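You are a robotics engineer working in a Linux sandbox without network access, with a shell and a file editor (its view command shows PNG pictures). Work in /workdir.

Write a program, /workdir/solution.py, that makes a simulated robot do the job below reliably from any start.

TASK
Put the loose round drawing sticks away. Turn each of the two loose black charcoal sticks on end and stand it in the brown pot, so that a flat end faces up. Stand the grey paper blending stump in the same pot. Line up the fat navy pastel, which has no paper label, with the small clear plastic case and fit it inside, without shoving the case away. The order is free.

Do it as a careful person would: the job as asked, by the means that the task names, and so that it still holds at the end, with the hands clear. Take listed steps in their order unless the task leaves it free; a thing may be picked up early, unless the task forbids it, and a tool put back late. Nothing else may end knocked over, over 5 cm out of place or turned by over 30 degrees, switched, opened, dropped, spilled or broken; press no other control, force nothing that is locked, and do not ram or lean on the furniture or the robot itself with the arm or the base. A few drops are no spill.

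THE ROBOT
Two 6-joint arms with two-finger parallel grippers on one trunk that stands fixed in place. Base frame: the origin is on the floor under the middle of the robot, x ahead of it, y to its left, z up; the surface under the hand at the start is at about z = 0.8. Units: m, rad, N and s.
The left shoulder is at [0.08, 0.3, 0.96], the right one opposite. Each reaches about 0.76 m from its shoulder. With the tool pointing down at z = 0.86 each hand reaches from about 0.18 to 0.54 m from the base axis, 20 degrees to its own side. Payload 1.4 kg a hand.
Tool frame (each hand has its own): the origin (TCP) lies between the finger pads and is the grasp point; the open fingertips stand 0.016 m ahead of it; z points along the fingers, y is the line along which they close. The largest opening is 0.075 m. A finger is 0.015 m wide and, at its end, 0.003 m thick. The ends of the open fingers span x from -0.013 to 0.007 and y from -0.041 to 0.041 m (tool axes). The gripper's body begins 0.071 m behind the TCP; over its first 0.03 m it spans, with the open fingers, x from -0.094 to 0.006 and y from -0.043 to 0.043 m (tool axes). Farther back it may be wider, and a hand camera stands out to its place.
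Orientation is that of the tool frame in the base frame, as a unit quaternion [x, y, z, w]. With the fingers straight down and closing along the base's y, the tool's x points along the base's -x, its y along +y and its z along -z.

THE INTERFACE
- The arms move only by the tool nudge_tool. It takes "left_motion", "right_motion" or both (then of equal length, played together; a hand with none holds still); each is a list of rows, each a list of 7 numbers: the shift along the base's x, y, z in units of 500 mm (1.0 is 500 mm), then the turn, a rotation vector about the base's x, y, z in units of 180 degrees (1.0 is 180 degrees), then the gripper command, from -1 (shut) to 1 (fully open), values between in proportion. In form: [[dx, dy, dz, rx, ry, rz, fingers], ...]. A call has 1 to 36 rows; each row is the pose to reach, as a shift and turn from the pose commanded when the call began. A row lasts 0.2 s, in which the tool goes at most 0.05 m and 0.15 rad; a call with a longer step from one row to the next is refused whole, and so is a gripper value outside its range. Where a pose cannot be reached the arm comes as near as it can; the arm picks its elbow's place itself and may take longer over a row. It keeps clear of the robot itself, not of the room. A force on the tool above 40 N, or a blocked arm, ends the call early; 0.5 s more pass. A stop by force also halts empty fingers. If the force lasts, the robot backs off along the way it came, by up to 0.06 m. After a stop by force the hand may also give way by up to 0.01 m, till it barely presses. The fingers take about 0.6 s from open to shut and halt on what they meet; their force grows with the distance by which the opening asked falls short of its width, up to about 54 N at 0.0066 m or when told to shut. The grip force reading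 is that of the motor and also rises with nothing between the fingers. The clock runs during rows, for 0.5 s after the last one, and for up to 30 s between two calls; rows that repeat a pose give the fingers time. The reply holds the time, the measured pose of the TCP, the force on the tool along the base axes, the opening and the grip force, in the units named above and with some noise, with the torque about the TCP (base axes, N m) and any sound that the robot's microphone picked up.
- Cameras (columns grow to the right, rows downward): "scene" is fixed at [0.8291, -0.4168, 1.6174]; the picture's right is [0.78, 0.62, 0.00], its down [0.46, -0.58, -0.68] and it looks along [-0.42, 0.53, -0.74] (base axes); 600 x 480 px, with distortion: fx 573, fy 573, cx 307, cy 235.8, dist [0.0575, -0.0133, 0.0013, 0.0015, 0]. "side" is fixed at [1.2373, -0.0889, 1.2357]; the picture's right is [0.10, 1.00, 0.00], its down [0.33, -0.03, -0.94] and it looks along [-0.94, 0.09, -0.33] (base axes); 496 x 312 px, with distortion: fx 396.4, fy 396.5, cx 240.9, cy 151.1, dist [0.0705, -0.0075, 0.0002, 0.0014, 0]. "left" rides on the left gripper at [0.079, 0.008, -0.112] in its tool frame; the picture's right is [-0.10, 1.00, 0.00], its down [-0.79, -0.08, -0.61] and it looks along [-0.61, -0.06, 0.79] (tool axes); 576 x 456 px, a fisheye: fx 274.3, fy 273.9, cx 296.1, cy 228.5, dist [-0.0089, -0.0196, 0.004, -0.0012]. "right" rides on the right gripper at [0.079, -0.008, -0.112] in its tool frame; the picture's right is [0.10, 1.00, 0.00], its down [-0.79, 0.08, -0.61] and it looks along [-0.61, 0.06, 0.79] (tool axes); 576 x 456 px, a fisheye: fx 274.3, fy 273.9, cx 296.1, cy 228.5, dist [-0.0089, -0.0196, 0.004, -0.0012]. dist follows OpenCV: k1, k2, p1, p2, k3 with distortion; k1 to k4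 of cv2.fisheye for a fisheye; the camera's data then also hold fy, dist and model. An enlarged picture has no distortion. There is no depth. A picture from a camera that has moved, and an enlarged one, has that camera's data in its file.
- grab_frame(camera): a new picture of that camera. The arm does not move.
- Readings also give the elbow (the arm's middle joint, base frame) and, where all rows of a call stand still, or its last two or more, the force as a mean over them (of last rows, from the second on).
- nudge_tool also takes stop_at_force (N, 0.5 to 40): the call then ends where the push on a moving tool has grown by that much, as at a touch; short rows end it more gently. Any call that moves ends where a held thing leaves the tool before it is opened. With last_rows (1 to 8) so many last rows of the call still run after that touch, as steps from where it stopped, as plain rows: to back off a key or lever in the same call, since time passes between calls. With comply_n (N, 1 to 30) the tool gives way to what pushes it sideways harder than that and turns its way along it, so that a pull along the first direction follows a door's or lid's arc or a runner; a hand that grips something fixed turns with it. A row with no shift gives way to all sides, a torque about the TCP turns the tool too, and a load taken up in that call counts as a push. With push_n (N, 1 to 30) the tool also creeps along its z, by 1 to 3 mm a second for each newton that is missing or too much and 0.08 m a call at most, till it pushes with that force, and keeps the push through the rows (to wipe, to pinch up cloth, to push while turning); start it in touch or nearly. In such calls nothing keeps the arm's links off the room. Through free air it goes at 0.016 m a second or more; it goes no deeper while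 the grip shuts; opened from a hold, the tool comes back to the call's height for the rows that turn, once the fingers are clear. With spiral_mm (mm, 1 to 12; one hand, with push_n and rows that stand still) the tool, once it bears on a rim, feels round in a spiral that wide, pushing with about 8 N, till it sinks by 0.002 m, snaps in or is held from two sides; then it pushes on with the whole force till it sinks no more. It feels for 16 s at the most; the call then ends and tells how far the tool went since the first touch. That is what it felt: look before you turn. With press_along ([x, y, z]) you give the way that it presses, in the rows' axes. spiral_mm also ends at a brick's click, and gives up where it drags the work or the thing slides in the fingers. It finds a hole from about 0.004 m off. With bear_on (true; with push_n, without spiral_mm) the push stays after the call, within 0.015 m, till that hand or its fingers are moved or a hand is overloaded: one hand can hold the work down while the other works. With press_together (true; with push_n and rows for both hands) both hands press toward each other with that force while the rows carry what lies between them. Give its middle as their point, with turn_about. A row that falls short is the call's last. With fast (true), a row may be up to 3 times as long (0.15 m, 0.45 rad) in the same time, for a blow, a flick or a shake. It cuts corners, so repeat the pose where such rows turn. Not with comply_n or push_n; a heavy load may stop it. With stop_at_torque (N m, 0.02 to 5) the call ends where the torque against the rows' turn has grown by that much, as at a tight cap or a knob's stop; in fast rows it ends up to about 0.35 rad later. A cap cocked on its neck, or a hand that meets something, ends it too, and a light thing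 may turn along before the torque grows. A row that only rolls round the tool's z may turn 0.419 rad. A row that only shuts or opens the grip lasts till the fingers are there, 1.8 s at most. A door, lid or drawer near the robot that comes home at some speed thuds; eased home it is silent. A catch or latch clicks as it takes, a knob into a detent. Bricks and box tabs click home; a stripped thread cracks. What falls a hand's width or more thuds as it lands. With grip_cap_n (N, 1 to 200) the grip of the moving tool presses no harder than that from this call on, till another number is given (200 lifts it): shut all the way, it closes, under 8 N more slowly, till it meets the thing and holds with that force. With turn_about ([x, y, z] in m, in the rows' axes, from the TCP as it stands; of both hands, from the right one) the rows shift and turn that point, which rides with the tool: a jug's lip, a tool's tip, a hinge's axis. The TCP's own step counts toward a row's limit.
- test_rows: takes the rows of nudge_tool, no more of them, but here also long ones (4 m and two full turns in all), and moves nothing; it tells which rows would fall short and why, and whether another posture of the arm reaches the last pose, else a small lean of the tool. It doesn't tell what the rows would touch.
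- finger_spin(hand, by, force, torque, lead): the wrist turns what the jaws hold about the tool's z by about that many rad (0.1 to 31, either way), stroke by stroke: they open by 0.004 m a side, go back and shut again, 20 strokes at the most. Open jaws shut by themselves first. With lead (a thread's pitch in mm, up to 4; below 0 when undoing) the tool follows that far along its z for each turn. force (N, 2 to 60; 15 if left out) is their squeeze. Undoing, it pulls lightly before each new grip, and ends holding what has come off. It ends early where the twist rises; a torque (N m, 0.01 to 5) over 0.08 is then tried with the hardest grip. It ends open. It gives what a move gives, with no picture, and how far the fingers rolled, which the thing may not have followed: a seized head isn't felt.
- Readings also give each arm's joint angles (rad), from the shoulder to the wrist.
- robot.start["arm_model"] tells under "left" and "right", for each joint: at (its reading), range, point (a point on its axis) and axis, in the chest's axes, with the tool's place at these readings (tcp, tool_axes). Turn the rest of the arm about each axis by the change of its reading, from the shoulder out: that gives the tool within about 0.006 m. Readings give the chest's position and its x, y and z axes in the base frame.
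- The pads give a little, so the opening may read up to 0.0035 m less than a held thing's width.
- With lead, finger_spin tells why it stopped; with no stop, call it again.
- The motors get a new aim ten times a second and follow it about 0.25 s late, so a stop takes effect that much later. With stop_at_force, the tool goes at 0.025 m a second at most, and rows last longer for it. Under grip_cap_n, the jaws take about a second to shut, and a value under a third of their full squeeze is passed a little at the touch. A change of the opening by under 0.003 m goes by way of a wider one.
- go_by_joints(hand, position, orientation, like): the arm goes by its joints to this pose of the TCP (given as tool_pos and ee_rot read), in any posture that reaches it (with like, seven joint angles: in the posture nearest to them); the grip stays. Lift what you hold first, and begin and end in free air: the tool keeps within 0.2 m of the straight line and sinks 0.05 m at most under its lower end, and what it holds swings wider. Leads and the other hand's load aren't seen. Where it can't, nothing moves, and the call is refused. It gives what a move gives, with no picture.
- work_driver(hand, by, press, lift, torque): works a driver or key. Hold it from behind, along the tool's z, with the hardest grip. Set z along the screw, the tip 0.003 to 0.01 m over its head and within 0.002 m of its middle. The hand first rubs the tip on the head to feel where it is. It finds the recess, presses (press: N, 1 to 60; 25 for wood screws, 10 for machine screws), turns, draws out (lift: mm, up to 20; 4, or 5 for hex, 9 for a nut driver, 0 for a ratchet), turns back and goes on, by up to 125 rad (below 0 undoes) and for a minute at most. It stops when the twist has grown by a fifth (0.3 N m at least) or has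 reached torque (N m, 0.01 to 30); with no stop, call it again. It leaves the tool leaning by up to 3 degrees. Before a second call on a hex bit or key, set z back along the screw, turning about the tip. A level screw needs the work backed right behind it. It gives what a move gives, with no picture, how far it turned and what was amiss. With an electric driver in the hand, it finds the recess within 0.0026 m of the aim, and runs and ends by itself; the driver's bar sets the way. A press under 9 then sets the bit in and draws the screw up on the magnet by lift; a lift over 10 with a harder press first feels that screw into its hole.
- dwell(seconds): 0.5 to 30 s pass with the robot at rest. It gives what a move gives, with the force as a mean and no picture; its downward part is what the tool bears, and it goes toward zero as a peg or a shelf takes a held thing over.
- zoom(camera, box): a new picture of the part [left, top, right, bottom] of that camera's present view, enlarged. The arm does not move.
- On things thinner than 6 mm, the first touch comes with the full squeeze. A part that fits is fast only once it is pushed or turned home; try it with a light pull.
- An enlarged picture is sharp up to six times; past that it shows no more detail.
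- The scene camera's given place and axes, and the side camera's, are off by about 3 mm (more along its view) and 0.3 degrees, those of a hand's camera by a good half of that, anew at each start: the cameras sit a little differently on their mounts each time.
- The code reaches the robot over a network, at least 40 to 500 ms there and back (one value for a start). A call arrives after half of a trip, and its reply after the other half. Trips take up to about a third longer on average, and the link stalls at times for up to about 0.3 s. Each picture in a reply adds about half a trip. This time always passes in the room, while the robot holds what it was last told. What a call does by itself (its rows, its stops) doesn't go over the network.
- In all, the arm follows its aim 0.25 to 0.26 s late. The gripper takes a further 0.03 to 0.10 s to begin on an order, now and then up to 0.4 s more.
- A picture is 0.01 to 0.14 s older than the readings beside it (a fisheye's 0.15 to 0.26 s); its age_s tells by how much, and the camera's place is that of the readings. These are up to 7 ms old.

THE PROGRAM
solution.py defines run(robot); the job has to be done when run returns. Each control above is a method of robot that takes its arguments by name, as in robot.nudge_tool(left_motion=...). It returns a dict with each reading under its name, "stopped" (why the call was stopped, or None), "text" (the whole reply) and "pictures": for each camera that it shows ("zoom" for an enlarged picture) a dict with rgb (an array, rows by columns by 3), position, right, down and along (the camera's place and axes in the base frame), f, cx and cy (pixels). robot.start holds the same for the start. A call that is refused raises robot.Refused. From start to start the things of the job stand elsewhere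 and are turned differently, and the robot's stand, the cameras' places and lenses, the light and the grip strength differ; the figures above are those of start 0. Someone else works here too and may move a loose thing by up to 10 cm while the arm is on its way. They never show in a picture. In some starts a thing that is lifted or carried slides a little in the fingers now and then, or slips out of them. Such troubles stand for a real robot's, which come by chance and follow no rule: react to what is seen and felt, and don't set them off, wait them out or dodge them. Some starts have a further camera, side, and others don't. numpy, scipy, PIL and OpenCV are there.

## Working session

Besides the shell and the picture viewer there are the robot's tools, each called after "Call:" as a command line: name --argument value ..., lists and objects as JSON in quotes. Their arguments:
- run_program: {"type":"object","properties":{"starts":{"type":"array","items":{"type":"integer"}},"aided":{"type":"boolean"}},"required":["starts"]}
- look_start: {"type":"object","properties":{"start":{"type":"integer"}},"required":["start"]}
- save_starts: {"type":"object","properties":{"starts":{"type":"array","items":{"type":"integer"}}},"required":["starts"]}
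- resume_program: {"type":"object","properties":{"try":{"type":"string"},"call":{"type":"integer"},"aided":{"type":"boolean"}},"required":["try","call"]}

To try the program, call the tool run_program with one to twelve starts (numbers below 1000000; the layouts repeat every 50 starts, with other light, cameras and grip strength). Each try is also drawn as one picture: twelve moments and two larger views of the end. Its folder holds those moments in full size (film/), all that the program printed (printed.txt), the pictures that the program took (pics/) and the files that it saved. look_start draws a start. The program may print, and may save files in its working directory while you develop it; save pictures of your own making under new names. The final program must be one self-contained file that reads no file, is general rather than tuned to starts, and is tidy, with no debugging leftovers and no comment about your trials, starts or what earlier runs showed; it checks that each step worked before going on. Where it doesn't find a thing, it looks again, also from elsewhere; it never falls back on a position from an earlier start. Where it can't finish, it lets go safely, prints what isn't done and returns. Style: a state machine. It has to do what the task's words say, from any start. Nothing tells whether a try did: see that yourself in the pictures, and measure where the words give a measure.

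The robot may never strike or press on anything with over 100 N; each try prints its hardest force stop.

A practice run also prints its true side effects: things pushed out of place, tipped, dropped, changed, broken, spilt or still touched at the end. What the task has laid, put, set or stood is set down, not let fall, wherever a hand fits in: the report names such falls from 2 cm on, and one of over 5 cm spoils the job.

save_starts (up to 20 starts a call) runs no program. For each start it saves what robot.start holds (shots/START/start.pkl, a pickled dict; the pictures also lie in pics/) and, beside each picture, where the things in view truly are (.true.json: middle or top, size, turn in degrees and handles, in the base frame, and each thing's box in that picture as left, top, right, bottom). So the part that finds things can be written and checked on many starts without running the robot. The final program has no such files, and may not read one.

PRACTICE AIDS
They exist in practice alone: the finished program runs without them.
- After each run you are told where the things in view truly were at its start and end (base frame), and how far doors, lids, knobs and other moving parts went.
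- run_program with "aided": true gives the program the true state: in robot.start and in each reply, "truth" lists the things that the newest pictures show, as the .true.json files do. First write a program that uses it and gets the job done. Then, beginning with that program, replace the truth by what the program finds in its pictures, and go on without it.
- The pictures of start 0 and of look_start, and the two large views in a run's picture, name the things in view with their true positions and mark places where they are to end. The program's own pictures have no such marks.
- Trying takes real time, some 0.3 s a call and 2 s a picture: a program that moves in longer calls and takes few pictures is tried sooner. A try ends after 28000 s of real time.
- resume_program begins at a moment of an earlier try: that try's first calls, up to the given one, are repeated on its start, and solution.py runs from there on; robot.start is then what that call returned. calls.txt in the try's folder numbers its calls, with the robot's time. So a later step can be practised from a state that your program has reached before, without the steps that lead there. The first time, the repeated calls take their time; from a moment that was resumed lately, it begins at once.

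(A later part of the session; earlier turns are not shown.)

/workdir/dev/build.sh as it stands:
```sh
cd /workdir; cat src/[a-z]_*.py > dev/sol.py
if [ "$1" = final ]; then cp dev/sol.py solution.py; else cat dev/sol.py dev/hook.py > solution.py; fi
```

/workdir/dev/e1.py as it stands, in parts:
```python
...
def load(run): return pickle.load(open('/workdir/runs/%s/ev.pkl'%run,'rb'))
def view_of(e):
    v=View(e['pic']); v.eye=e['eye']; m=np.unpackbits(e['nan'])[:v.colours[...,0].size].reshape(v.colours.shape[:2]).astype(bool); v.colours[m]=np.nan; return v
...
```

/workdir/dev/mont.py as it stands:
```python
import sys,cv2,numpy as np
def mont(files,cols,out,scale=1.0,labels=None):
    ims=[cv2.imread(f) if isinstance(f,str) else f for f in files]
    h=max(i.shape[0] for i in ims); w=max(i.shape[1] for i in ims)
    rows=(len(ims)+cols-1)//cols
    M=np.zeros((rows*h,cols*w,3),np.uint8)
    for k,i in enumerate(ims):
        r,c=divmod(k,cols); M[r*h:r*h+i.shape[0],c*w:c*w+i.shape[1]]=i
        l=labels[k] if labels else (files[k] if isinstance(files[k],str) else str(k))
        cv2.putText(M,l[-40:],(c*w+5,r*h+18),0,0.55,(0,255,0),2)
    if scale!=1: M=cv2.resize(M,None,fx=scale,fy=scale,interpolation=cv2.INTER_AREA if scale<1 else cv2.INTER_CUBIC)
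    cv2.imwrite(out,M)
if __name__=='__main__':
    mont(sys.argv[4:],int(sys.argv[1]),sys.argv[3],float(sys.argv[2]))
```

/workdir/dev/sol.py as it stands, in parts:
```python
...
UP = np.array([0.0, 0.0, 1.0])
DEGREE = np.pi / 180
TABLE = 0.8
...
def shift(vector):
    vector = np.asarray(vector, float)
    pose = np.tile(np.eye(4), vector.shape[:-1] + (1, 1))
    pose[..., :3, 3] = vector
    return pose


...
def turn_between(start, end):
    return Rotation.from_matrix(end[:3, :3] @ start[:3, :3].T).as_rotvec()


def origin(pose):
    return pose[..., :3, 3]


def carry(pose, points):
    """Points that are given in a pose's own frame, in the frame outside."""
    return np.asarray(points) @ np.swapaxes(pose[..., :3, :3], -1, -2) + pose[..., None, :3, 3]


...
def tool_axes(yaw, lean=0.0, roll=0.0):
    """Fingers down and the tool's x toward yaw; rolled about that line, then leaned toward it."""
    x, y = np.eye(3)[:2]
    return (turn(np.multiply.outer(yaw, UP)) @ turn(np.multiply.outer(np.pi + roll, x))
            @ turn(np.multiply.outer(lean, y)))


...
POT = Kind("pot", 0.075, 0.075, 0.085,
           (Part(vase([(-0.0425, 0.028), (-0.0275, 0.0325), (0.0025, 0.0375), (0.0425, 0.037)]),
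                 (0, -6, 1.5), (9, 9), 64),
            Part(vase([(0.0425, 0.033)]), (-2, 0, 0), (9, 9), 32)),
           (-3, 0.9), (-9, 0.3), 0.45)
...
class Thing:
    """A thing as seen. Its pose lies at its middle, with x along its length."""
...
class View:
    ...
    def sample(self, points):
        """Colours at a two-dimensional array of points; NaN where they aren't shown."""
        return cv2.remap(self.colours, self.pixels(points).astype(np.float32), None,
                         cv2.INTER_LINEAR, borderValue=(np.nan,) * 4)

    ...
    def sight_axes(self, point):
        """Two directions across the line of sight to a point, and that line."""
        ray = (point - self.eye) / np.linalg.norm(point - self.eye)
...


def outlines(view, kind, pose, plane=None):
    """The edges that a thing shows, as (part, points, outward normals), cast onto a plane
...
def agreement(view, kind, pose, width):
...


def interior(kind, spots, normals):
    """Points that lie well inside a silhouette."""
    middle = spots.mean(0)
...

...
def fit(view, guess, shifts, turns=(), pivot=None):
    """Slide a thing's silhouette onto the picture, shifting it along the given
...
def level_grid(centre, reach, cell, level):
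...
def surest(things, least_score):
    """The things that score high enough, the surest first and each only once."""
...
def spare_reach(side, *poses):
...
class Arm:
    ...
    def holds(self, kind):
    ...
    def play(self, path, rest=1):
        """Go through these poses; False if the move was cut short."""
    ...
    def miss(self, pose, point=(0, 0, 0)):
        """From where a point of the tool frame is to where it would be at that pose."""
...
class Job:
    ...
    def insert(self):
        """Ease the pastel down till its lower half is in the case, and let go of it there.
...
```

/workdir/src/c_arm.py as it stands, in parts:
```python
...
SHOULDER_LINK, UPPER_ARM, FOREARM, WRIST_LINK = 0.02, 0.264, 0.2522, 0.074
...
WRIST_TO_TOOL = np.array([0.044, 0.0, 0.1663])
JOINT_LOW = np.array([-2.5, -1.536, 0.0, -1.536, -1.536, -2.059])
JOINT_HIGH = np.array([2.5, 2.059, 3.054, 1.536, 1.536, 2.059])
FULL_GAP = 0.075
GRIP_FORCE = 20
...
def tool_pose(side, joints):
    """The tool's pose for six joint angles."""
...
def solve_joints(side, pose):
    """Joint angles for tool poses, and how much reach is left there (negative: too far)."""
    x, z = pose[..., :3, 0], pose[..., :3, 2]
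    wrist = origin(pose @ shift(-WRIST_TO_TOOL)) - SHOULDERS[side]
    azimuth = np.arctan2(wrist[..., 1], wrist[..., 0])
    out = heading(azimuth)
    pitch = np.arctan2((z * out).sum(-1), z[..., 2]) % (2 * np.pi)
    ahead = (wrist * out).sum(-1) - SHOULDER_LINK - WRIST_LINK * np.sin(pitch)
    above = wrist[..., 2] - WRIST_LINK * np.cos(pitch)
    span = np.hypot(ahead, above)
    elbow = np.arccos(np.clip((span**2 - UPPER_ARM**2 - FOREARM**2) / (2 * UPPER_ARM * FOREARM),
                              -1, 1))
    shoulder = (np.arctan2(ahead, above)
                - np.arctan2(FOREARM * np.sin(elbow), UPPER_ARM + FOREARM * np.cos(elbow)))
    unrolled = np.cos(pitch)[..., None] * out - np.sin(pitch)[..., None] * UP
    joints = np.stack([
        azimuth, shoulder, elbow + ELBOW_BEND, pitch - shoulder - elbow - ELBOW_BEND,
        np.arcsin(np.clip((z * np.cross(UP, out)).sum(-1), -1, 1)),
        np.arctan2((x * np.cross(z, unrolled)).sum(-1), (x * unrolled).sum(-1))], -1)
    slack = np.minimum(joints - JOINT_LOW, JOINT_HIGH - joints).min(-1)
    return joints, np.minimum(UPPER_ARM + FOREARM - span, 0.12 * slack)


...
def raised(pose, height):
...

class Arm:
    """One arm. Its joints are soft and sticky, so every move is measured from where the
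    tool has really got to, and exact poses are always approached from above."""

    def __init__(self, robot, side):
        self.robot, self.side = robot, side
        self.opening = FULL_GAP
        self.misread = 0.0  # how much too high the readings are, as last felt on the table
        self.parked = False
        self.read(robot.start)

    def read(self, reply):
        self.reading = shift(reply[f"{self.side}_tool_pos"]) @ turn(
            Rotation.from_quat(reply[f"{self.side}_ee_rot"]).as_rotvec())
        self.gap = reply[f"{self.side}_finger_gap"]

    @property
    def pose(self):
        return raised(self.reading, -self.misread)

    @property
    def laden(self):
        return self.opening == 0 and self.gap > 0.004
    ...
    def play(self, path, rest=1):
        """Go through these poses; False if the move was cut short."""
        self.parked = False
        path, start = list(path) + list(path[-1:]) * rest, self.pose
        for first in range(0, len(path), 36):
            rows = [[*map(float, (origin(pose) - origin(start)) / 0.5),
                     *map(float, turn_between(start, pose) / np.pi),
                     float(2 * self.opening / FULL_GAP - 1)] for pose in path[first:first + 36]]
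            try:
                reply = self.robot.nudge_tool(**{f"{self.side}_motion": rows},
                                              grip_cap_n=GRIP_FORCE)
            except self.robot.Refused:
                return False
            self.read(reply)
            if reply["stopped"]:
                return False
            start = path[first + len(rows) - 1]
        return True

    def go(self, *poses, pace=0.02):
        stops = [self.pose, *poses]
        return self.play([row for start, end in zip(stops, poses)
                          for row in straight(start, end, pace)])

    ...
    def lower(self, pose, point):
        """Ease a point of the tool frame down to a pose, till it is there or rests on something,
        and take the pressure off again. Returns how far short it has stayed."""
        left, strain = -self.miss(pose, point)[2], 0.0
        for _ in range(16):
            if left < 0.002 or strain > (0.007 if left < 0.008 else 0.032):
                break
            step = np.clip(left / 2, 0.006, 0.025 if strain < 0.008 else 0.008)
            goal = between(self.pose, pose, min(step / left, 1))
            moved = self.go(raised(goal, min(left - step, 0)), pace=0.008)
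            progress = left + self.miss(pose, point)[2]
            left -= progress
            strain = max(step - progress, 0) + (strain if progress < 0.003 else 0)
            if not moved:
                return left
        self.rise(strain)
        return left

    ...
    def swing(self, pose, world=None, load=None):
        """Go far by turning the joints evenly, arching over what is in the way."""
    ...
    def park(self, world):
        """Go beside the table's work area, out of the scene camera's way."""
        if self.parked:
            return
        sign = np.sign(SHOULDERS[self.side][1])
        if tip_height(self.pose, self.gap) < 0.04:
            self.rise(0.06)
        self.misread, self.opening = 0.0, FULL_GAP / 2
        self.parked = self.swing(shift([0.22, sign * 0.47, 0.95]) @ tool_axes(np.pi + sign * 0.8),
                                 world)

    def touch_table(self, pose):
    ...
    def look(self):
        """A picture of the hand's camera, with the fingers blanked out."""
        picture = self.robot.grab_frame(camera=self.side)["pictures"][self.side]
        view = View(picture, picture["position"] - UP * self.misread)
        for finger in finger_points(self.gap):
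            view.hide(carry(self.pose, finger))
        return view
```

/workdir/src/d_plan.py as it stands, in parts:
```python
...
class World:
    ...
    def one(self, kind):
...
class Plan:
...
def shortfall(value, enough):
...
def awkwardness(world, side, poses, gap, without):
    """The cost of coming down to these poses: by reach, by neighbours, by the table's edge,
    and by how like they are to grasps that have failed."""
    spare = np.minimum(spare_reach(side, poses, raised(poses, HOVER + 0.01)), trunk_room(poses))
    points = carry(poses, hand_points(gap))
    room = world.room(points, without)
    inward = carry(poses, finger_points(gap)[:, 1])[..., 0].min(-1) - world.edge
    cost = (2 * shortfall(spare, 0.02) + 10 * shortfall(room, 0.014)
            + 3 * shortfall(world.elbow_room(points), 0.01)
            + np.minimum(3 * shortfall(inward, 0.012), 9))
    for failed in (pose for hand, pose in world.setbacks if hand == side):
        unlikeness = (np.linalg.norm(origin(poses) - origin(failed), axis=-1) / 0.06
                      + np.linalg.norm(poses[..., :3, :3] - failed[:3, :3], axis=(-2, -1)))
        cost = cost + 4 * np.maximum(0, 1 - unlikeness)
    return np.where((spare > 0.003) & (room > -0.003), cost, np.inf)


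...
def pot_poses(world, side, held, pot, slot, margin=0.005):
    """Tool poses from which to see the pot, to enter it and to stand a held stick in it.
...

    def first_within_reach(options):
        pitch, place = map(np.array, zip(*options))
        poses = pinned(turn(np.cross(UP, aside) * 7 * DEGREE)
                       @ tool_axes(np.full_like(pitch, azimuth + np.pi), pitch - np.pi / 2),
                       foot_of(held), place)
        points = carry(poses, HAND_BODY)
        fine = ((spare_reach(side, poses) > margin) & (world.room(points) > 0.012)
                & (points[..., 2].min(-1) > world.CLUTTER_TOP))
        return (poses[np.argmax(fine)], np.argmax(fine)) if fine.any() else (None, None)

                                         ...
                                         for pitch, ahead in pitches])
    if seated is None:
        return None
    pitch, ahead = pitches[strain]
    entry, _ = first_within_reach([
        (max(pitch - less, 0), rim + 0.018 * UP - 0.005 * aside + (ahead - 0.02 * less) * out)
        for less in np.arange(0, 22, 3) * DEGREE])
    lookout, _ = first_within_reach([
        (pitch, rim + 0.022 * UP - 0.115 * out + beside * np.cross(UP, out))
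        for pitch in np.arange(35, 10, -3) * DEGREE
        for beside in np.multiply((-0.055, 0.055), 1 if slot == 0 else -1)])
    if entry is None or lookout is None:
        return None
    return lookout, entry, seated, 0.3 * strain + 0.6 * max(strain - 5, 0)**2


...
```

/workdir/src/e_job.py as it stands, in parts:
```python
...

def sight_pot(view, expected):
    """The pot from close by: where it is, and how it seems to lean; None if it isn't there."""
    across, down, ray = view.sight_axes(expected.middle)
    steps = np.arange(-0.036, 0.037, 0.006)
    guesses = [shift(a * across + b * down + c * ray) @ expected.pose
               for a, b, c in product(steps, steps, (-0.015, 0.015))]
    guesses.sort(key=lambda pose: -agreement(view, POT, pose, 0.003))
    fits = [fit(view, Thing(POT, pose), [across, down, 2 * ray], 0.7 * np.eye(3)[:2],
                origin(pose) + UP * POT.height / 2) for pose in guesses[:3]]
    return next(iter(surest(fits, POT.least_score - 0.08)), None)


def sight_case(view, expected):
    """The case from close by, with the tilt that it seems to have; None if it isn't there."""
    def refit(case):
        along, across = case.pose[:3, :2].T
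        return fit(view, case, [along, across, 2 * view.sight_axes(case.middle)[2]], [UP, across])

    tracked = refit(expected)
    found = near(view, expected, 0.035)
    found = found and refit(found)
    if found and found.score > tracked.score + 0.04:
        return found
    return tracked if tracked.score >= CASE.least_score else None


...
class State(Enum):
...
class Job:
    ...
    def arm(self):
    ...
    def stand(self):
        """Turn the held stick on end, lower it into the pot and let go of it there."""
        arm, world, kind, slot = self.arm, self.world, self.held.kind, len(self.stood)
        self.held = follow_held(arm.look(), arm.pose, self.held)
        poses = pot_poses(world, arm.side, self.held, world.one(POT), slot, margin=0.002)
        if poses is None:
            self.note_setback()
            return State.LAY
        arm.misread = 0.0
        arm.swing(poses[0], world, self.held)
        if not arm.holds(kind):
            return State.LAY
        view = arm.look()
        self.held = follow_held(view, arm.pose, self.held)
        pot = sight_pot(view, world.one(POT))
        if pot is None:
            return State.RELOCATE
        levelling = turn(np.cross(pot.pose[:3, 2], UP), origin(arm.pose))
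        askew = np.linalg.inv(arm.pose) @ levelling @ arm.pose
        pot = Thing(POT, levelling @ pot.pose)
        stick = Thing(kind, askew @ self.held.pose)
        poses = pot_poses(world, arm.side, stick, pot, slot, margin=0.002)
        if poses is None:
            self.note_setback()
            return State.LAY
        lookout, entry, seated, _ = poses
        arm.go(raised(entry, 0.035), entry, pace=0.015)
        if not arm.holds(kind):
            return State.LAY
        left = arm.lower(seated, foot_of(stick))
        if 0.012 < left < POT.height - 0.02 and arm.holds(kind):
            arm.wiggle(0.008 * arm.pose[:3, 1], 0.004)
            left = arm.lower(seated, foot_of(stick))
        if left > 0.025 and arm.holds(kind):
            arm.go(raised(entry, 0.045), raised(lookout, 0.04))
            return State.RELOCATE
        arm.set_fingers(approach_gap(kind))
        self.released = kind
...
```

View /tmp/e.png

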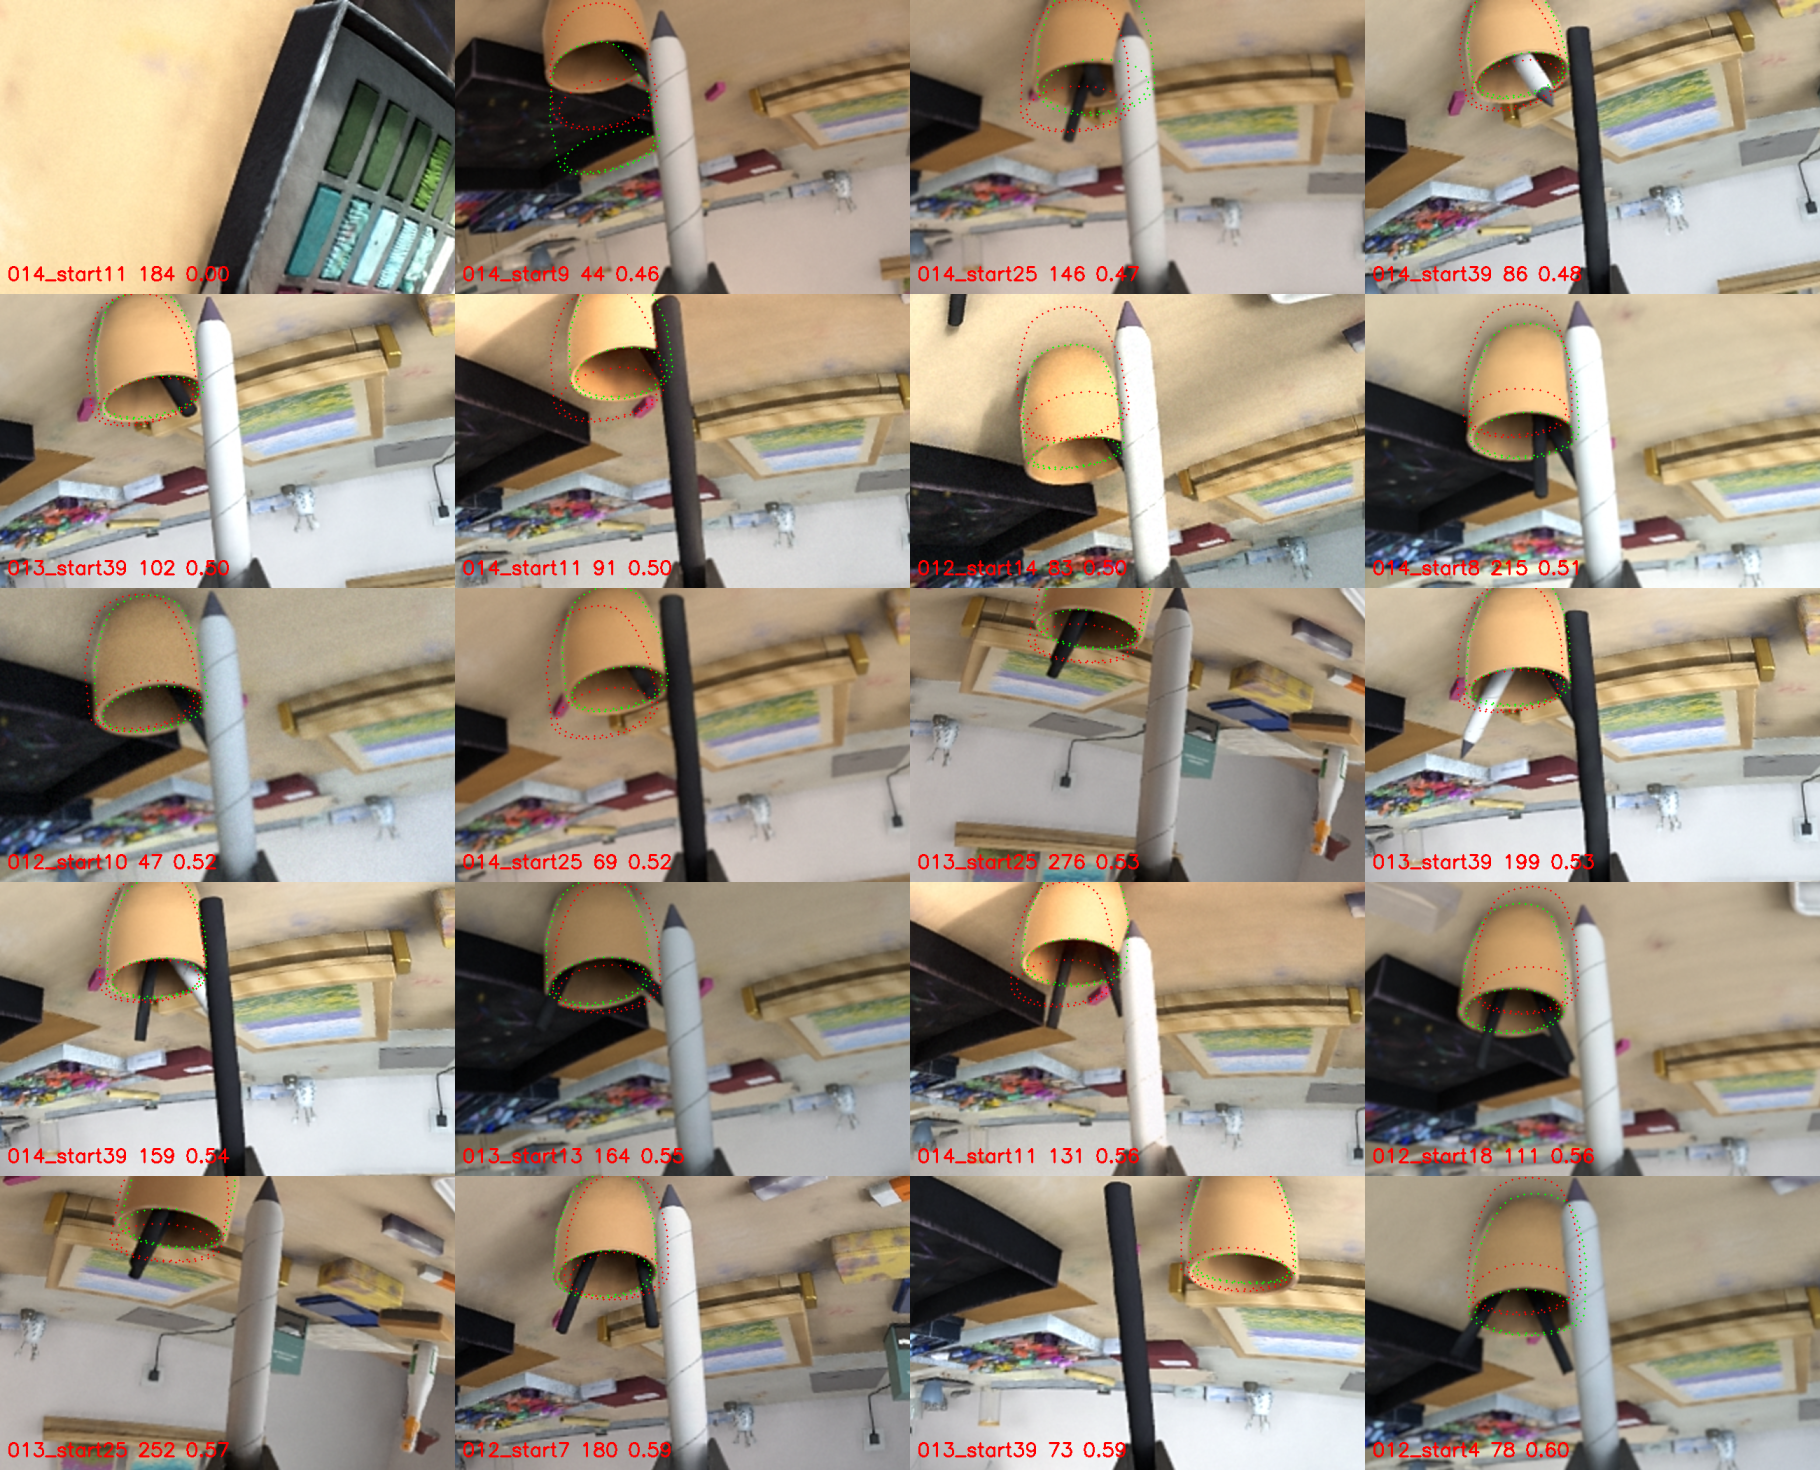

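```bash
cd /workdir; python3 - <<'EOF'
import re
p='src/c_arm.py'; s=open(p).read()
s=s.replace('''JOINT_LOW = np.array([-2.5, -1.536, 0.0, -1.536, -1.536, -2.059])''','''LONGEST_SPAN = UPPER_ARM + FOREARM - 0.002  # any straighter, the elbow may snap through
JOINT_LOW = np.array([-2.5, -1.536, 0.36, -1.536, -1.536, -2.059])''')
s=s.replace('''    """Joint angles for tool poses, and how much reach is left there (negative: too far)."""''','''    """Joint angles for tool poses or as near as can be, and how much reach is left there."""''')
s=s.replace('''    elbow = np.arccos(np.clip((span**2 - UPPER_ARM**2 - FOREARM**2) / (2 * UPPER_ARM * FOREARM),
                              -1, 1))
''','''    elbow = np.arccos((np.clip(span, 0.05, LONGEST_SPAN)**2 - UPPER_ARM**2 - FOREARM**2)
                      / (2 * UPPER_ARM * FOREARM))
''')
s=s.replace('''class Arm:
''','''def eased(joints):
    """Rows along a path of joint angles, slower at its ends and where the arm is stretched."""
    steps = np.abs(np.diff(joints[:, :3], axis=0)).max(1)
    done = np.cumsum(steps) - steps / 2
    paces = np.minimum(np.sqrt(0.04 * np.minimum(done, steps.sum() - done) + 1e-9),
                       0.01 + 0.1 * joints[1:, 2])
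    return np.concatenate([np.linspace(start, end, int(count) + 2)[1:]
                           for start, end, count in zip(joints, joints[1:], steps / paces)])


def camera_pose(picture):
    pose = shift(picture["position"])
    pose[:3, :3] = Rotation.from_matrix(
        np.column_stack([picture["right"], picture["down"], picture["along"]])).as_matrix()
    return pose


class Arm:
''')
s=s.replace('''        self.read(robot.start)

''','''        self.read(robot.start)
        self.aim = self.joints  # what the motors are told, which the soft joints trail
        self.mount = np.linalg.inv(camera_pose(robot.start["pictures"][side])) @ self.reading

''')
s=s.replace('''        self.gap = reply[f"{self.side}_finger_gap"]

''','''        self.gap = reply[f"{self.side}_finger_gap"]
        self.posture = reply[f"{self.side}_joint angles"]

    @property
    def joints(self):
        return solve_joints(self.side, self.reading)[0]

''')
a=s.index('        path, start = list(path)'); b=s.index('    def go(self')
s=s[:a]+'''        aims = solve_joints(self.side, raised(path, self.misread))[0] + self.aim - self.joints
        aims = eased(np.vstack([self.aim, np.clip(aims, JOINT_LOW, JOINT_HIGH)]))
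        for part in np.split(np.vstack([aims] + [aims[-1]] * rest), range(36, len(aims) + rest, 36)):
            start, *poses = (tool_pose(self.side, joints) for joints in (self.aim, *part))
            rows = [np.round([*(origin(pose) - origin(start)) / 0.5,
                              *turn_between(start, pose) / np.pi,
                              2 * self.opening / FULL_GAP - 1], 6).tolist() for pose in poses]
            try:
                reply = self.robot.nudge_tool(**{f"{self.side}_motion": rows},
                                              grip_cap_n=GRIP_FORCE)
            except self.robot.Refused:
                return False
            self.read(reply)
            self.aim = self.joints if reply["stopped"] else part[-1]
            if reply["stopped"]:
                return False
        return True

    def anchor(self, pose):
        """Go to a pose as such, not by a shift, so that the motors' aim is known exactly."""
        try:
            reply = self.robot.go_by_joints(
                hand=self.side, position=origin(pose).tolist(), like=list(self.posture),
                orientation=Rotation.from_matrix(pose[:3, :3]).as_quat().tolist())
        except self.robot.Refused:
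            return False
        self.read(reply)
        self.aim = self.joints if reply["stopped"] else solve_joints(self.side, pose)[0]
        return not reply["stopped"]

'''+s[b:]
s=s.replace('''        self.parked = self.swing(shift([0.22, sign * 0.47, 0.95]) @ tool_axes(np.pi + sign * 0.8),
                                 world)
''','''        pose = shift([0.22, sign * 0.47, 0.95]) @ tool_axes(np.pi + sign * 0.8)
        self.parked = self.swing(pose, world) and self.anchor(pose)
''')
s=s.replace('''        """A picture of the hand's camera, with the fingers blanked out."""
        picture = self.robot.grab_frame(camera=self.side)["pictures"][self.side]
''','''        """A picture of the hand's camera once it is at rest, with the fingers blanked out."""
        for _ in range(5):
            picture = self.robot.grab_frame(camera=self.side)["pictures"][self.side]
            before, self.reading = self.reading, camera_pose(picture) @ self.mount
            if np.linalg.norm(origin(self.reading) - origin(before)) < 0.0012:
                break
''')
open(p,'w').write(s)
EOF
sh dev/build.sh; python3 - <<'EOF'
import sys,pickle,numpy as np,glob,os
sys.path.insert(0,'/workdir/dev')
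from e1 import *
for k in (0,1,2):
    st=pickle.load(open('/workdir/shots/%d/start.pkl'%k,'rb'))
    class R: start=st
    a=Arm(R,'left'); print(np.round(a.mount,4)[:3], st['pictures']['left']['position'], st['pictures']['left']['right'],type(a.posture))
# consistency of mount over a run
for run in ('014_start9','014_start25','014_start11'):
    ev=load(run); ms={}
    for e in ev:
        if e['tag']=='held':
            m=np.linalg.inv(camera_pose(dict(e['pic'],position=e['eye'])))@e['tool']; print(run[4:],e['pic']['n'],np.round(1000*origin(m),1),end=' | ')
    print()
EOF
```

```text
[[-9.740e-02  9.952e-01  2.000e-04  1.300e-03]
 [-7.874e-01 -7.690e-02 -6.116e-01 -6.300e-03]
 [-6.087e-01 -5.970e-02  7.911e-01  1.377e-01]] [0.3164 0.3091 1.0042] [0.0974 0.9952 0.0044] <class 'list'>
[[-9.790e-02  9.952e-01  4.000e-04 -3.000e-04]
 [-7.876e-01 -7.720e-02 -6.114e-01 -5.600e-03]
 [-6.084e-01 -6.010e-02  7.914e-01  1.384e-01]] [0.3178 0.3075 0.9974] [0.1098 0.9939 0.006 ] <class 'list'>
[[-9.680e-02  9.953e-01  2.000e-04 -9.000e-04]
 [-7.867e-01 -7.640e-02 -6.126e-01 -7.500e-03]
 [-6.097e-01 -5.950e-02  7.904e-01  1.371e-01]] [0.3199 0.3097 0.9976] [ 0.0969  0.9952 -0.0056] <class 'list'>
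start9 15 [ -1.1  -6.9 137.7] | start9 17 [  0.7  -6.4 138.4] | start9 42 [ -0.6  -5.1 138.4] | start9 44 [  0.5  -6.2 138.2] | start9 69 [ -1.2  -5.7 137.8] | start9 73 [ -1.   -5.8 137.6] | start9 76 [ -1.3  -5.6 137.4] | start9 113 [  0.2  -4.8 137.7] | start9 115 [ -1.2  -5.8 137.4] | 
start25 15 [ -0.4  -4.8 137.9] | start25 17 [  1.1  -5.6 138.2] | start25 67 [  0.8  -7.3 138.6] | start25 69 [  0.5  -5.7 138.4] | start25 96 [ -0.4  -5.6 137.8] | start25 100 [ -0.4  -5.7 137.7] | start25 102 [ -0.2  -5.6 137.8] | start25 144 [ -0.4  -5.7 138.2] | start25 146 [  0.9  -6.6 137.9] | 
start11 38 [ -0.4  -5.3 138.2] | start11 40 [ -1.   -6.4 136.7] | start11 89 [ -1.1  -6.9 137.5] | start11 91 [ -0.8  -6.1 136.7] | start11 129 [  1.   -6.  137.9] | start11 131 [ -1.1  -6.3 136.6] | start11 182 [ -0.5  -6.7 136.8] | start11 184 [ -0.5  -6.5 136.7] | start11 188 [ -0.3  -6.5 136.7] | start11 212 [ -0.4  -6.8 136.9] | start11 272 [ -0.6  -6.4 136.6] | start11 452 [ -0.9  -7.  137.1] | start11 456 [ -1.2  -6.2 136.9] | start11 460 [ -1.1  -6.5 137.3] | start11 464 [ -1.1  -6.5 137.2] | start11 468 [ -0.9  -6.7 137. ] | start11 472 [ -1.2  -6.4 137.1] | start11 479 [ -1.   -6.4 136.8] | start11 483 [ -1.   -6.2 137.2] | start11 487 [ -1.8  -6.7 137.1] | start11 491 [ -1.1  -6.3 137.6] | start11 495 [ -1.4  -6.5 137.2] | start11 499 [ -0.9  -6.5 137.2] | 
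```

```bash
cd /workdir; cat dev/sol.py > solution.py; cat >> solution.py <<'EOF'

def run(robot):
    a=Arm(robot,'left'); side='left'
    def cams(n):
        o=[]
        for k in range(n):
            r=robot.grab_frame(camera=side); p=r['pictures'][side]
            o.append(np.round(1000*(origin(camera_pose(p)@a.mount)-origin(a.reading)),1).tolist())
        print('  cams',o,list(r.keys()),p.get('age_s'))
    base=tool_axes(np.pi-0.3,np.radians(20)-np.pi/2)
    p=shift([0.74,0.09,1.03])@base
    print(spare_reach(side,p))
    print(a.anchor(raised(shift([-0.15,0,0])@p,-0.03)))
    r=robot.nudge_tool(left_motion=[[0.3*k/4,0,0.06*k/4,0,0,0,1] for k in range(1,5)]); a.read(r); a.aim=solve_joints(side,p)[0]
    print('raw',np.round(1000*a.miss(p)),list(r['pictures'])); cams(4)
    for k in range(3):
        r=robot.dwell(seconds=0.5); a.read(r); print(' dwell',np.round(1000*a.miss(p),1))
    for goal in (shift([-0.12,0.03,0])@p,p,raised(p,-0.035),raised(p,-0.06),raised(p,-0.085),p):
        a.go(goal,pace=0.015); print('eased',np.round(1000*a.miss(goal),1),np.round(a.aim-a.joints,3)); cams(2)
        r=robot.dwell(seconds=1); a.read(r); print(' dwell',np.round(1000*a.miss(goal),1))
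EOF
```

```text
(no output)
```

Call:
run_program --starts '[25]' --aided true

```text
start 25: the program ran to its end; ended at 42 s after 33 calls; force stops 0; side effects: none; picture: runs/017_start25/film.png
truly, at the start (base frame, m): charcoal stick middle [0.46, 0.134, 0.805], turned -61.0 degrees; brush water pot middle [0.766, 0.075, 0.842], turned -133.0 degrees; charcoal stick middle [0.433, -0.012, 0.805], turned -132.0 degrees; paper blending stump middle [0.355, -0.019, 0.807], turned 91.0 degrees; fat pastel middle [0.3, -0.069, 0.811], turned 169.0 degrees; clear case top [0.401, -0.23, 0.804], turned 88.0 degrees; clear pastel case middle [0.401, -0.23, 0.813], turned 88.0 degrees; blue working pastel middle [0.594, 0.299, 0.812], turned -7.0 degrees; pastel dish middle [0.6, 0.28, 0.807], turned -94.0 degrees; green working pastel middle [0.594, 0.227, 0.812], turned -7.0 degrees; red working pastel middle [0.606, 0.335, 0.812], turned -1.0 degrees; yellow working pastel middle [0.606, 0.263, 0.812], turned -1.0 degrees; square pastel middle [0.56, -0.454, 0.815], turned -90.0 degrees; square pastel middle [0.58, -0.454, 0.815], turned -89.0 degrees; square pastel middle [0.6, -0.453, 0.815], turned -90.0 degrees; square pastel middle [0.56, -0.501, 0.815], turned -90.0 degrees
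truly, at the end (base frame, m): charcoal stick middle [0.46, 0.134, 0.805], turned -61.0 degrees; brush water pot middle [0.766, 0.075, 0.842], turned -133.0 degrees; charcoal stick middle [0.433, -0.012, 0.805], turned -132.0 degrees; paper blending stump middle [0.355, -0.019, 0.807], turned 91.0 degrees; fat pastel middle [0.3, -0.069, 0.811], turned 169.0 degrees; clear case top [0.401, -0.23, 0.804], turned 88.0 degrees; clear pastel case middle [0.401, -0.23, 0.813], turned 88.0 degrees; square pastel middle [0.56, -0.454, 0.815], turned -90.0 degrees; square pastel middle [0.58, -0.454, 0.815], turned -89.0 degrees; square pastel middle [0.6, -0.453, 0.815], turned -90.0 degrees; square pastel middle [0.56, -0.501, 0.815], turned -90.0 degrees; thick pastel middle [0.725, 0.27, 0.809], turned -70.0 degrees; green working pastel middle [0.594, 0.227, 0.812], turned -7.0 degrees; square pastel middle [0.62, -0.453, 0.815], turned -90.0 degrees; square pastel middle [0.58, -0.5, 0.815], turned -90.0 degrees; yellow working pastel middle [0.606, 0.263, 0.812], turned -1.0 degrees
-0.0022090941313560597
True
raw [3. 1. 2.] []
  cams [[-0.7, -0.0, -15.9], [-1.4, 0.2, -31.4], [-0.9, 0.3, -22.8], [-0.6, 0.1, -25.5]] ['stopped', 'text', 'taken', 'truth', 'pictures'] 0.237
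 dwell [ 1.   1.7 14.3]
 dwell [ 1.6  1.3 17.7]
 dwell [ 1.6  1.3 17.7]
eased [ 3.  -3.1  1.9] [-0.    -0.015 -0.009 -0.014 -0.004  0.003]
  cams [[-1.2, 0.2, -2.4], [-1.0, 0.1, -1.7]] ['stopped', 'text', 'taken', 'truth', 'pictures'] 0.253
 dwell [ 2.5 -2.8  0.4]
eased [3.1 2.1 9.5] [ 0.004 -0.026 -0.005 -0.023 -0.005 -0.   ]
  cams [[0.8, -0.6, 7.4], [2.3, -0.9, 23.4]] ['stopped', 'text', 'taken', 'truth', 'pictures'] 0.258
 dwell [  1.    2.6 -10.9]
eased [ 0.5 -0.3 -2.5] [ 0.004 -0.006  0.007 -0.006 -0.005  0.002]
  cams [[0.0, -0.4, 2.6], [0.1, -0.3, 2.3]] ['stopped', 'text', 'taken', 'truth', 'pictures'] 0.257
 dwell [-0.7 -0.2 -7.7]
eased [ 1.1 -0.4 -9.5] [ 0.002  0.011  0.017 -0.01  -0.     0.   ]
  cams [[-0.1, -0.1, 1.0], [-0.1, -0.1, 1.0]] ['stopped', 'text', 'taken', 'truth', 'pictures'] 0.224
 dwell [ 1.1 -0.5 -9.1]
eased [-0.9 -0.1 -1.4] [ 0.002  0.006  0.03  -0.019  0.     0.001]
  cams [[0.1, -0.4, 1.1], [0.0, -0.3, 1.1]] ['stopped', 'text', 'taken', 'truth', 'pictures'] 0.249
 dwell [-0.9 -0.2 -1.1]
eased [-0.4 -0.2 11.2] [ 0.    -0.014  0.032 -0.007  0.005 -0.001]
  cams [[-0.4, -0.1, -1.7], [-0.4, -0.2, -1.3]] ['stopped', 'text', 'taken', 'truth', 'pictures'] 0.247
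 dwell [ 0.3 -0.4 17.1]
```

```bash
cd /workdir; cut -c1-200 runs/017_start25/printed.txt
```

```text
-0.0022090941313560597
True
raw [3. 1. 2.] []
  cams [[-0.7, -0.0, -15.9], [-1.4, 0.2, -31.4], [-0.9, 0.3, -22.8], [-0.6, 0.1, -25.5]] ['stopped', 'text', 'taken', 'truth', 'pictures'] 0.237
 dwell [ 1.   1.7 14.3]
 dwell [ 1.6  1.3 17.7]
 dwell [ 1.6  1.3 17.7]
eased [ 3.  -3.1  1.9] [-0.    -0.015 -0.009 -0.014 -0.004  0.003]
  cams [[-1.2, 0.2, -2.4], [-1.0, 0.1, -1.7]] ['stopped', 'text', 'taken', 'truth', 'pictures'] 0.253
 dwell [ 2.5 -2.8  0.4]
eased [3.1 2.1 9.5] [ 0.004 -0.026 -0.005 -0.023 -0.005 -0.   ]
  cams [[0.8, -0.6, 7.4], [2.3, -0.9, 23.4]] ['stopped', 'text', 'taken', 'truth', 'pictures'] 0.258
 dwell [  1.    2.6 -10.9]
eased [ 0.5 -0.3 -2.5] [ 0.004 -0.006  0.007 -0.006 -0.005  0.002]
  cams [[0.0, -0.4, 2.6], [0.1, -0.3, 2.3]] ['stopped', 'text', 'taken', 'truth', 'pictures'] 0.257
 dwell [-0.7 -0.2 -7.7]
eased [ 1.1 -0.4 -9.5] [ 0.002  0.011  0.017 -0.01  -0.     0.   ]
  cams [[-0.1, -0.1, 1.0], [-0.1, -0.1, 1.0]] ['stopped', 'text', 'taken', 'truth', 'pictures'] 0.224
 dwell [ 1.1 -0.5 -9.1]
eased [-0.9 -0.1 -1.4] [ 0.002  0.006  0.03  -0.019  0.     0.001]
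  cams [[0.1, -0.4, 1.1], [0.0, -0.3, 1.1]] ['stopped', 'text', 'taken', 'truth', 'pictures'] 0.249
 dwell [-0.9 -0.2 -1.1]
eased [-0.4 -0.2 11.2] [ 0.    -0.014  0.032 -0.007  0.005 -0.001]
  cams [[-0.4, -0.1, -1.7], [-0.4, -0.2, -1.3]] ['stopped', 'text', 'taken', 'truth', 'pictures'] 0.247
 dwell [ 0.3 -0.4 17.1]
```

```bash
cd /workdir; python3 - <<'EOF'
import sys,pickle,numpy as np
sys.path.insert(0,'/workdir/dev')
from e1 import *
P=pickle.load(open('/tmp/pots.pkl','rb'))
patch=np.array([[x,y,z] for x in(-0.012,0.012) for y in(-0.012,0.012) for z in(-0.02,-0.005)])
R=[]
for e in P:
    if not e['things']: continue
    v=view_of(e); pose=e['things'][0][1]
    b=v.sample(carry(pose,patch)[None])[0]
    tab=v.sample(level_grid(origin(pose)[:2],(0.2,0.2),0.01,TABLE)).reshape(-1,2)
    R.append((np.nanmedian(b[:,1]),np.nanmedian(v.colours[...,1]),np.nanmedian(tab[:,1]),np.isfinite(b[:,0]).mean()))
    if R[-1][0]-R[-1][1]>-0.3 or R[-1][3]<0.5: print(e['run'],e['pic']['n'],np.round(R[-1],2))
R=np.array(R); print(np.nanpercentile(R,[0,5,50,95,100],axis=0).round(2)); print(np.nanpercentile(R[:,0]-R[:,1],[0,5,50,95,98,100]).round(2),np.nanpercentile(R[:,0]-R[:,2],[0,5,50,95,98,100]).round(2))
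EOF
```

```text
013_start25 127 [-0.56 -0.07 -0.3   0.25]
013_start25 252 [-0.54 -0.07 -0.26  0.25]
013_start25 276 [-0.52 -0.07 -0.28  0.12]
014_start8 56 [-0.48 -0.22 -0.21  1.  ]
[[-0.61 -0.22 -0.35  0.12]
 [-0.56 -0.1  -0.32  0.5 ]
 [-0.46 -0.02 -0.21  1.  ]
 [-0.41  0.03 -0.15  1.  ]
 [-0.35  0.04 -0.13  1.  ]]
[-0.55 -0.52 -0.46 -0.33 -0.31 -0.26] [-0.39 -0.31 -0.26 -0.16 -0.12 -0.04]
```

```bash
cd /workdir; python3 - <<'EOF'
p='src/e_job.py'; s=open(p).read()
a=s.index('def sight_pot'); b=s.index('def sight_case')
s=s[:a]+'''def sight_pot(view, expected):
    """The pot from close by: where it is, and how it seems to lean; None if it isn't there."""
    def brown_share(pose):
        inside = view.sample(interior(POT, *outlines(view, POT, pose)[0][1:]))
        return np.mean(~(inside[..., 1] > usual - 0.2))

    usual = np.nanmedian(view.colours[..., 1])
    across, down, ray = view.sight_axes(expected.middle)
    steps = np.arange(-0.048, 0.049, 0.006)
    guesses = [shift(a * across + b * down + c * ray) @ expected.pose
               for a, b, c in product(steps, steps, (-0.015, 0.015))]
    guesses.sort(key=lambda pose: -agreement(view, POT, pose, 0.003))
    guesses = [pose for pose in guesses[:40] if brown_share(pose) > 0.75]
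    fits = [fit(view, Thing(POT, pose), [across, down, 2 * ray], 0.7 * np.eye(3)[:2],
                origin(pose) + UP * POT.height / 2) for pose in guesses[:4]]
    return next(iter(surest(fits, POT.least_score)), None)


'''+s[b:]
open(p,'w').write(s)
p='src/c_arm.py'; s=open(p).read()
s=s.replace('''    done = np.cumsum(steps) - steps / 2
    paces = np.minimum(np.sqrt(0.04 * np.minimum(done, steps.sum() - done) + 1e-9),
                       0.01 + 0.1 * joints[1:, 2])
''','''    done, elbow = np.cumsum(steps) - steps / 2, joints[1:, 2]
    paces = np.minimum(np.sqrt(0.025 * elbow * np.minimum(done, steps.sum() - done) + 1e-9),
                       0.01 + 0.1 * elbow)
''')
s=s.replace("strain = max(step - progress, 0) + (strain if progress < 0.003 else 0)","strain = np.clip(step - progress, 0, step) + (strain if progress < 0.003 else 0)")
open(p,'w').write(s)
EOF
sh dev/build.sh; python3 - <<'EOF'
import sys,pickle,numpy as np,time
sys.path.insert(0,'/workdir/dev')
from e1 import *
P=pickle.load(open('/tmp/pots.pkl','rb')); t=time.time(); S=[]
for e in P:
    v=view_of(e); r=sight_pot(v,Thing(POT,e['exp'][1]))
    old=e['things'][0] if e['things'] else None
    if r is not None:
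        S.append(np.mean(~(v.sample(interior(POT,*outlines(v,POT,r.pose)[0][1:]))[...,1]>np.nanmedian(v.colours[...,1])-0.2)))
    if r is None or old is None or np.linalg.norm(r.middle-origin(old[1]))>0.004: print(e['run'],e['pic']['n'],old and round(old[2],2),r and (round(r.score,2),np.round(1000*(r.middle-origin(e['exp'][1]))),old and np.round(1000*(origin(old[1])-origin(e['exp'][1])))))
print((time.time()-t)/len(P),np.percentile(S,[0,5,20,50]))
EOF
```

```text
014_start11 184 None None
014_start8 215 0.51 (0.53, array([ 20., -12.,   1.]), array([ 9., -1., 15.]))
014_start9 44 0.46 None
0.8064039391140605 [0.7734375  0.82148438 0.8984375  0.953125  ]
```

```bash
cd /workdir; python3 - <<'EOF'
p='src/e_job.py'; s=open(p).read()
s=s.replace("brown_share(pose) > 0.75","brown_share(pose) > 0.62")
s=s.replace('''        poses = pot_poses(world, arm.side, self.held, world.one(POT), slot, margin=0.002)
''','''        poses = pot_poses(world, arm.side, self.held, world.one(POT), slot, margin=0.0)
''')
s=s.replace('''        arm.swing(poses[0], world, self.held)
        if not arm.holds(kind):
            return State.LAY
''','''        if not arm.swing(poses[0], world, self.held):
            return State.LAY
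        arm.play([arm.pose], rest=5)  # a long arm sways for a while
        if not arm.holds(kind):
            return State.LAY
''')
s=s.replace('''        poses = pot_poses(world, arm.side, stick, pot, slot, margin=0.002)
''','''        poses = (pot_poses(world, arm.side, stick, pot, slot, margin=0.003)
                 or pot_poses(world, arm.side, stick, pot, slot, margin=-0.003))
''')
s=s.replace('''        arm.go(raised(entry, 0.035), entry, pace=0.015)
        if not arm.holds(kind):
            return State.LAY
''','''        if not (arm.go(raised(entry, 0.035), pace=0.015) and arm.go(entry, pace=0.008)):
            return State.LAY
''')
open(p,'w').write(s)
p='src/d_plan.py'; s=open(p).read()
s=s.replace('''        (pitch, rim + 0.022 * UP - 0.115 * out + beside * np.cross(UP, out))
        for pitch in np.arange(35, 10, -3) * DEGREE
        for beside in np.multiply((-0.055, 0.055), 1 if slot == 0 else -1)])''','''        (pitch, rim + 0.022 * UP - back * out + beside * np.cross(UP, out))
        for pitch, back in product(np.arange(38, 10, -3) * DEGREE, (0.13, 0.15))
        for beside in np.multiply((-0.07, 0.07), 1 if slot == 0 else -1)], max(margin, 0.012))''')
s=s.replace("    def first_within_reach(options):","    def first_within_reach(options, margin=margin):")
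s=s.replace("cost = (2 * shortfall(spare, 0.02)","cost = (4 * shortfall(spare, 0.02)")
open(p,'w').write(s)
EOF
sh dev/build.sh; cat dev/p1.py; sed -n '/^APPROACH #44/,/^ALIGN #47/p' runs/014_start11/log.txt | head -5; grep -n -E '^(ALIGN|INSERT)' runs/014_start11/log.txt; grep -E 'spot cl' runs/014_start11/log.txt | sort | uniq -c
```

```text
from v1 import *
for s in range(int(sys.argv[1]),int(sys.argv[2])):
    st=pickle.load(open(f'/workdir/shots/{s}/start.pkl','rb')); v=View(st['pictures']['scene']); T=truth(s); t0=time.time()
    th=[Thing.on_table(k,p,y) for k in T for p,y in T[k]]
    w=World(v,table_edge(v),th,[])
    # the unparked grippers would count as lid
    g=level_grid((0.5,0),(0.45,0.6),0.004,0.8); m=(w.to_lid==0)
    n,lab,stt,cen=cv2.connectedComponentsWithStats(np.uint8(m)); keep=[i for i in range(1,n) if cen[i][1]*0.004+0.05>0.52]
    w.to_lid=w.distances(np.isin(lab,keep)); w.to_clutter[g[...,0]<0.42]=0.05
    o='%2d '%s; slot=0
    for t in th[:4]:
        p=best_plan(w,t,slot); slot+=1
        if p is None: o+='| NONE '; continue
        g=p.grasp; o+='| %s%s b%3.0f r%3.0f %4.1f '%('*' if p.stopover else ' ',g.side[0],g.lean/DEGREE,g.roll/DEGREE,p.cost)
        w.swap(t)
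    print(o,'%.0fs'%(time.time()-t0))
APPROACH #441 t=953
  swing #442 r True to 557,-378,862 miss -0.1,1.9,-3.7 gap33.8
  near #443 ch 582,-441,708 y89 s0.66 d 23.1,-64.9,-97.4  T[ch 738,68,864 y121 t72 f803]
CHOOSE #443 t=980
  plan na 525,-9,812 y41 s0.75 left b-25 r0 cost 3.0 
340:ALIGN #450 t=1003
372:INSERT #475 t=1056
375:ALIGN #477 t=1059
     17   spot cl 
```

```bash
cd /workdir; awk '/^ALIGN/{c++} c==1' runs/014_start11/log.txt | head -24 | cut -c1-170; python3 dev/e1.py 014_start11 452 456 460 464
```

```text
ALIGN #450 t=1003
  swing #451 l True to 394,-131,870 miss -3.9,-1.2,-8.5 gap50.8
  held #452 -6.6,0.0,9.8 -> -7.0,1.2,10.3 b0->-0 s0.83  true-in-tool -6,-6,12 wt1  T[na 404,-140,870 y-118 t4]
  near #452 cl 405,-138,806 y52 s0.72 d 2.5,-1.9,-7.4  T[cl 395,-138,813 y59 t0]
  case #452 cl 405,-138,807 y55 s0.73  T[cl 395,-138,813 y59 t0]
  GAUGE 8.3,-0.3,63.0 true 3,-9,55 ct0
  settle #455 l True to 395,-133,844 miss 1.8,-0.4,0.7 gap50.8
  held #456 -7.0,1.2,10.3 -> -6.7,1.5,11.6 b-0->-0 s0.84  true-in-tool -6,-4,13 wt0  T[na 400,-142,834 y-120 t5]
  near #456 cl 405,-139,812 y51 s0.66 d 0.6,-0.8,5.1  T[cl 396,-139,815 y59 t5]
  case #456 cl 404,-139,812 y55 s0.66  T[cl 396,-139,815 y59 t5]
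  GAUGE 1.8,1.5,21.0 true -1,-5,17 ct5
  settle #459 l True to 394,-134,845 miss 1.4,-0.9,2.8 gap50.8
  held #460 -6.7,1.5,11.6 -> -7.5,0.9,12.3 b-0->-0 s0.81  true-in-tool -6,-5,13 wt0  T[na 399,-143,833 y-121 t5]
  near #460 cl 407,-140,810 y51 s0.70 d 3.0,-0.7,-2.0  T[cl 397,-137,815 y58 t7]
  case #460 cl 406,-139,811 y55 s0.71  T[cl 397,-137,815 y58 t7]
  GAUGE -0.2,2.7,20.8 true -4,-5,16 ct7
  settle #463 l True to 396,-133,845 miss -0.7,1.9,-0.3 gap50.8
  held #464 -7.5,0.9,12.3 -> -5.0,1.9,8.6 b-0->-0 s0.83  true-in-tool -6,-7,12 wt0  T[na 401,-147,836 y-121 t4]
  near #464 cl 410,-138,810 y50 s0.67 d 4.0,1.2,-1.5  T[cl 399,-138,815 y56 t4]
  case #464 cl 410,-139,810 y51 s0.67  T[cl 399,-138,815 y56 t4]
  GAUGE -2.7,4.9,27.5 true -6,-7,19 ct4
  settle #467 l True to 403,-135,841 miss -6.8,5.7,-3.5 gap50.8
  held #468 -5.0,1.9,8.6 -> -6.5,1.5,10.0 b-0->-0 s0.75  true-in-tool -7,-7,11 wt1  T[na 414,-154,837 y-124 t3]
  near #468 cl 419,-146,816 y49 s0.55 d 8.5,-7.5,5.9  T[cl 406,-142,820 y56 t30]
```

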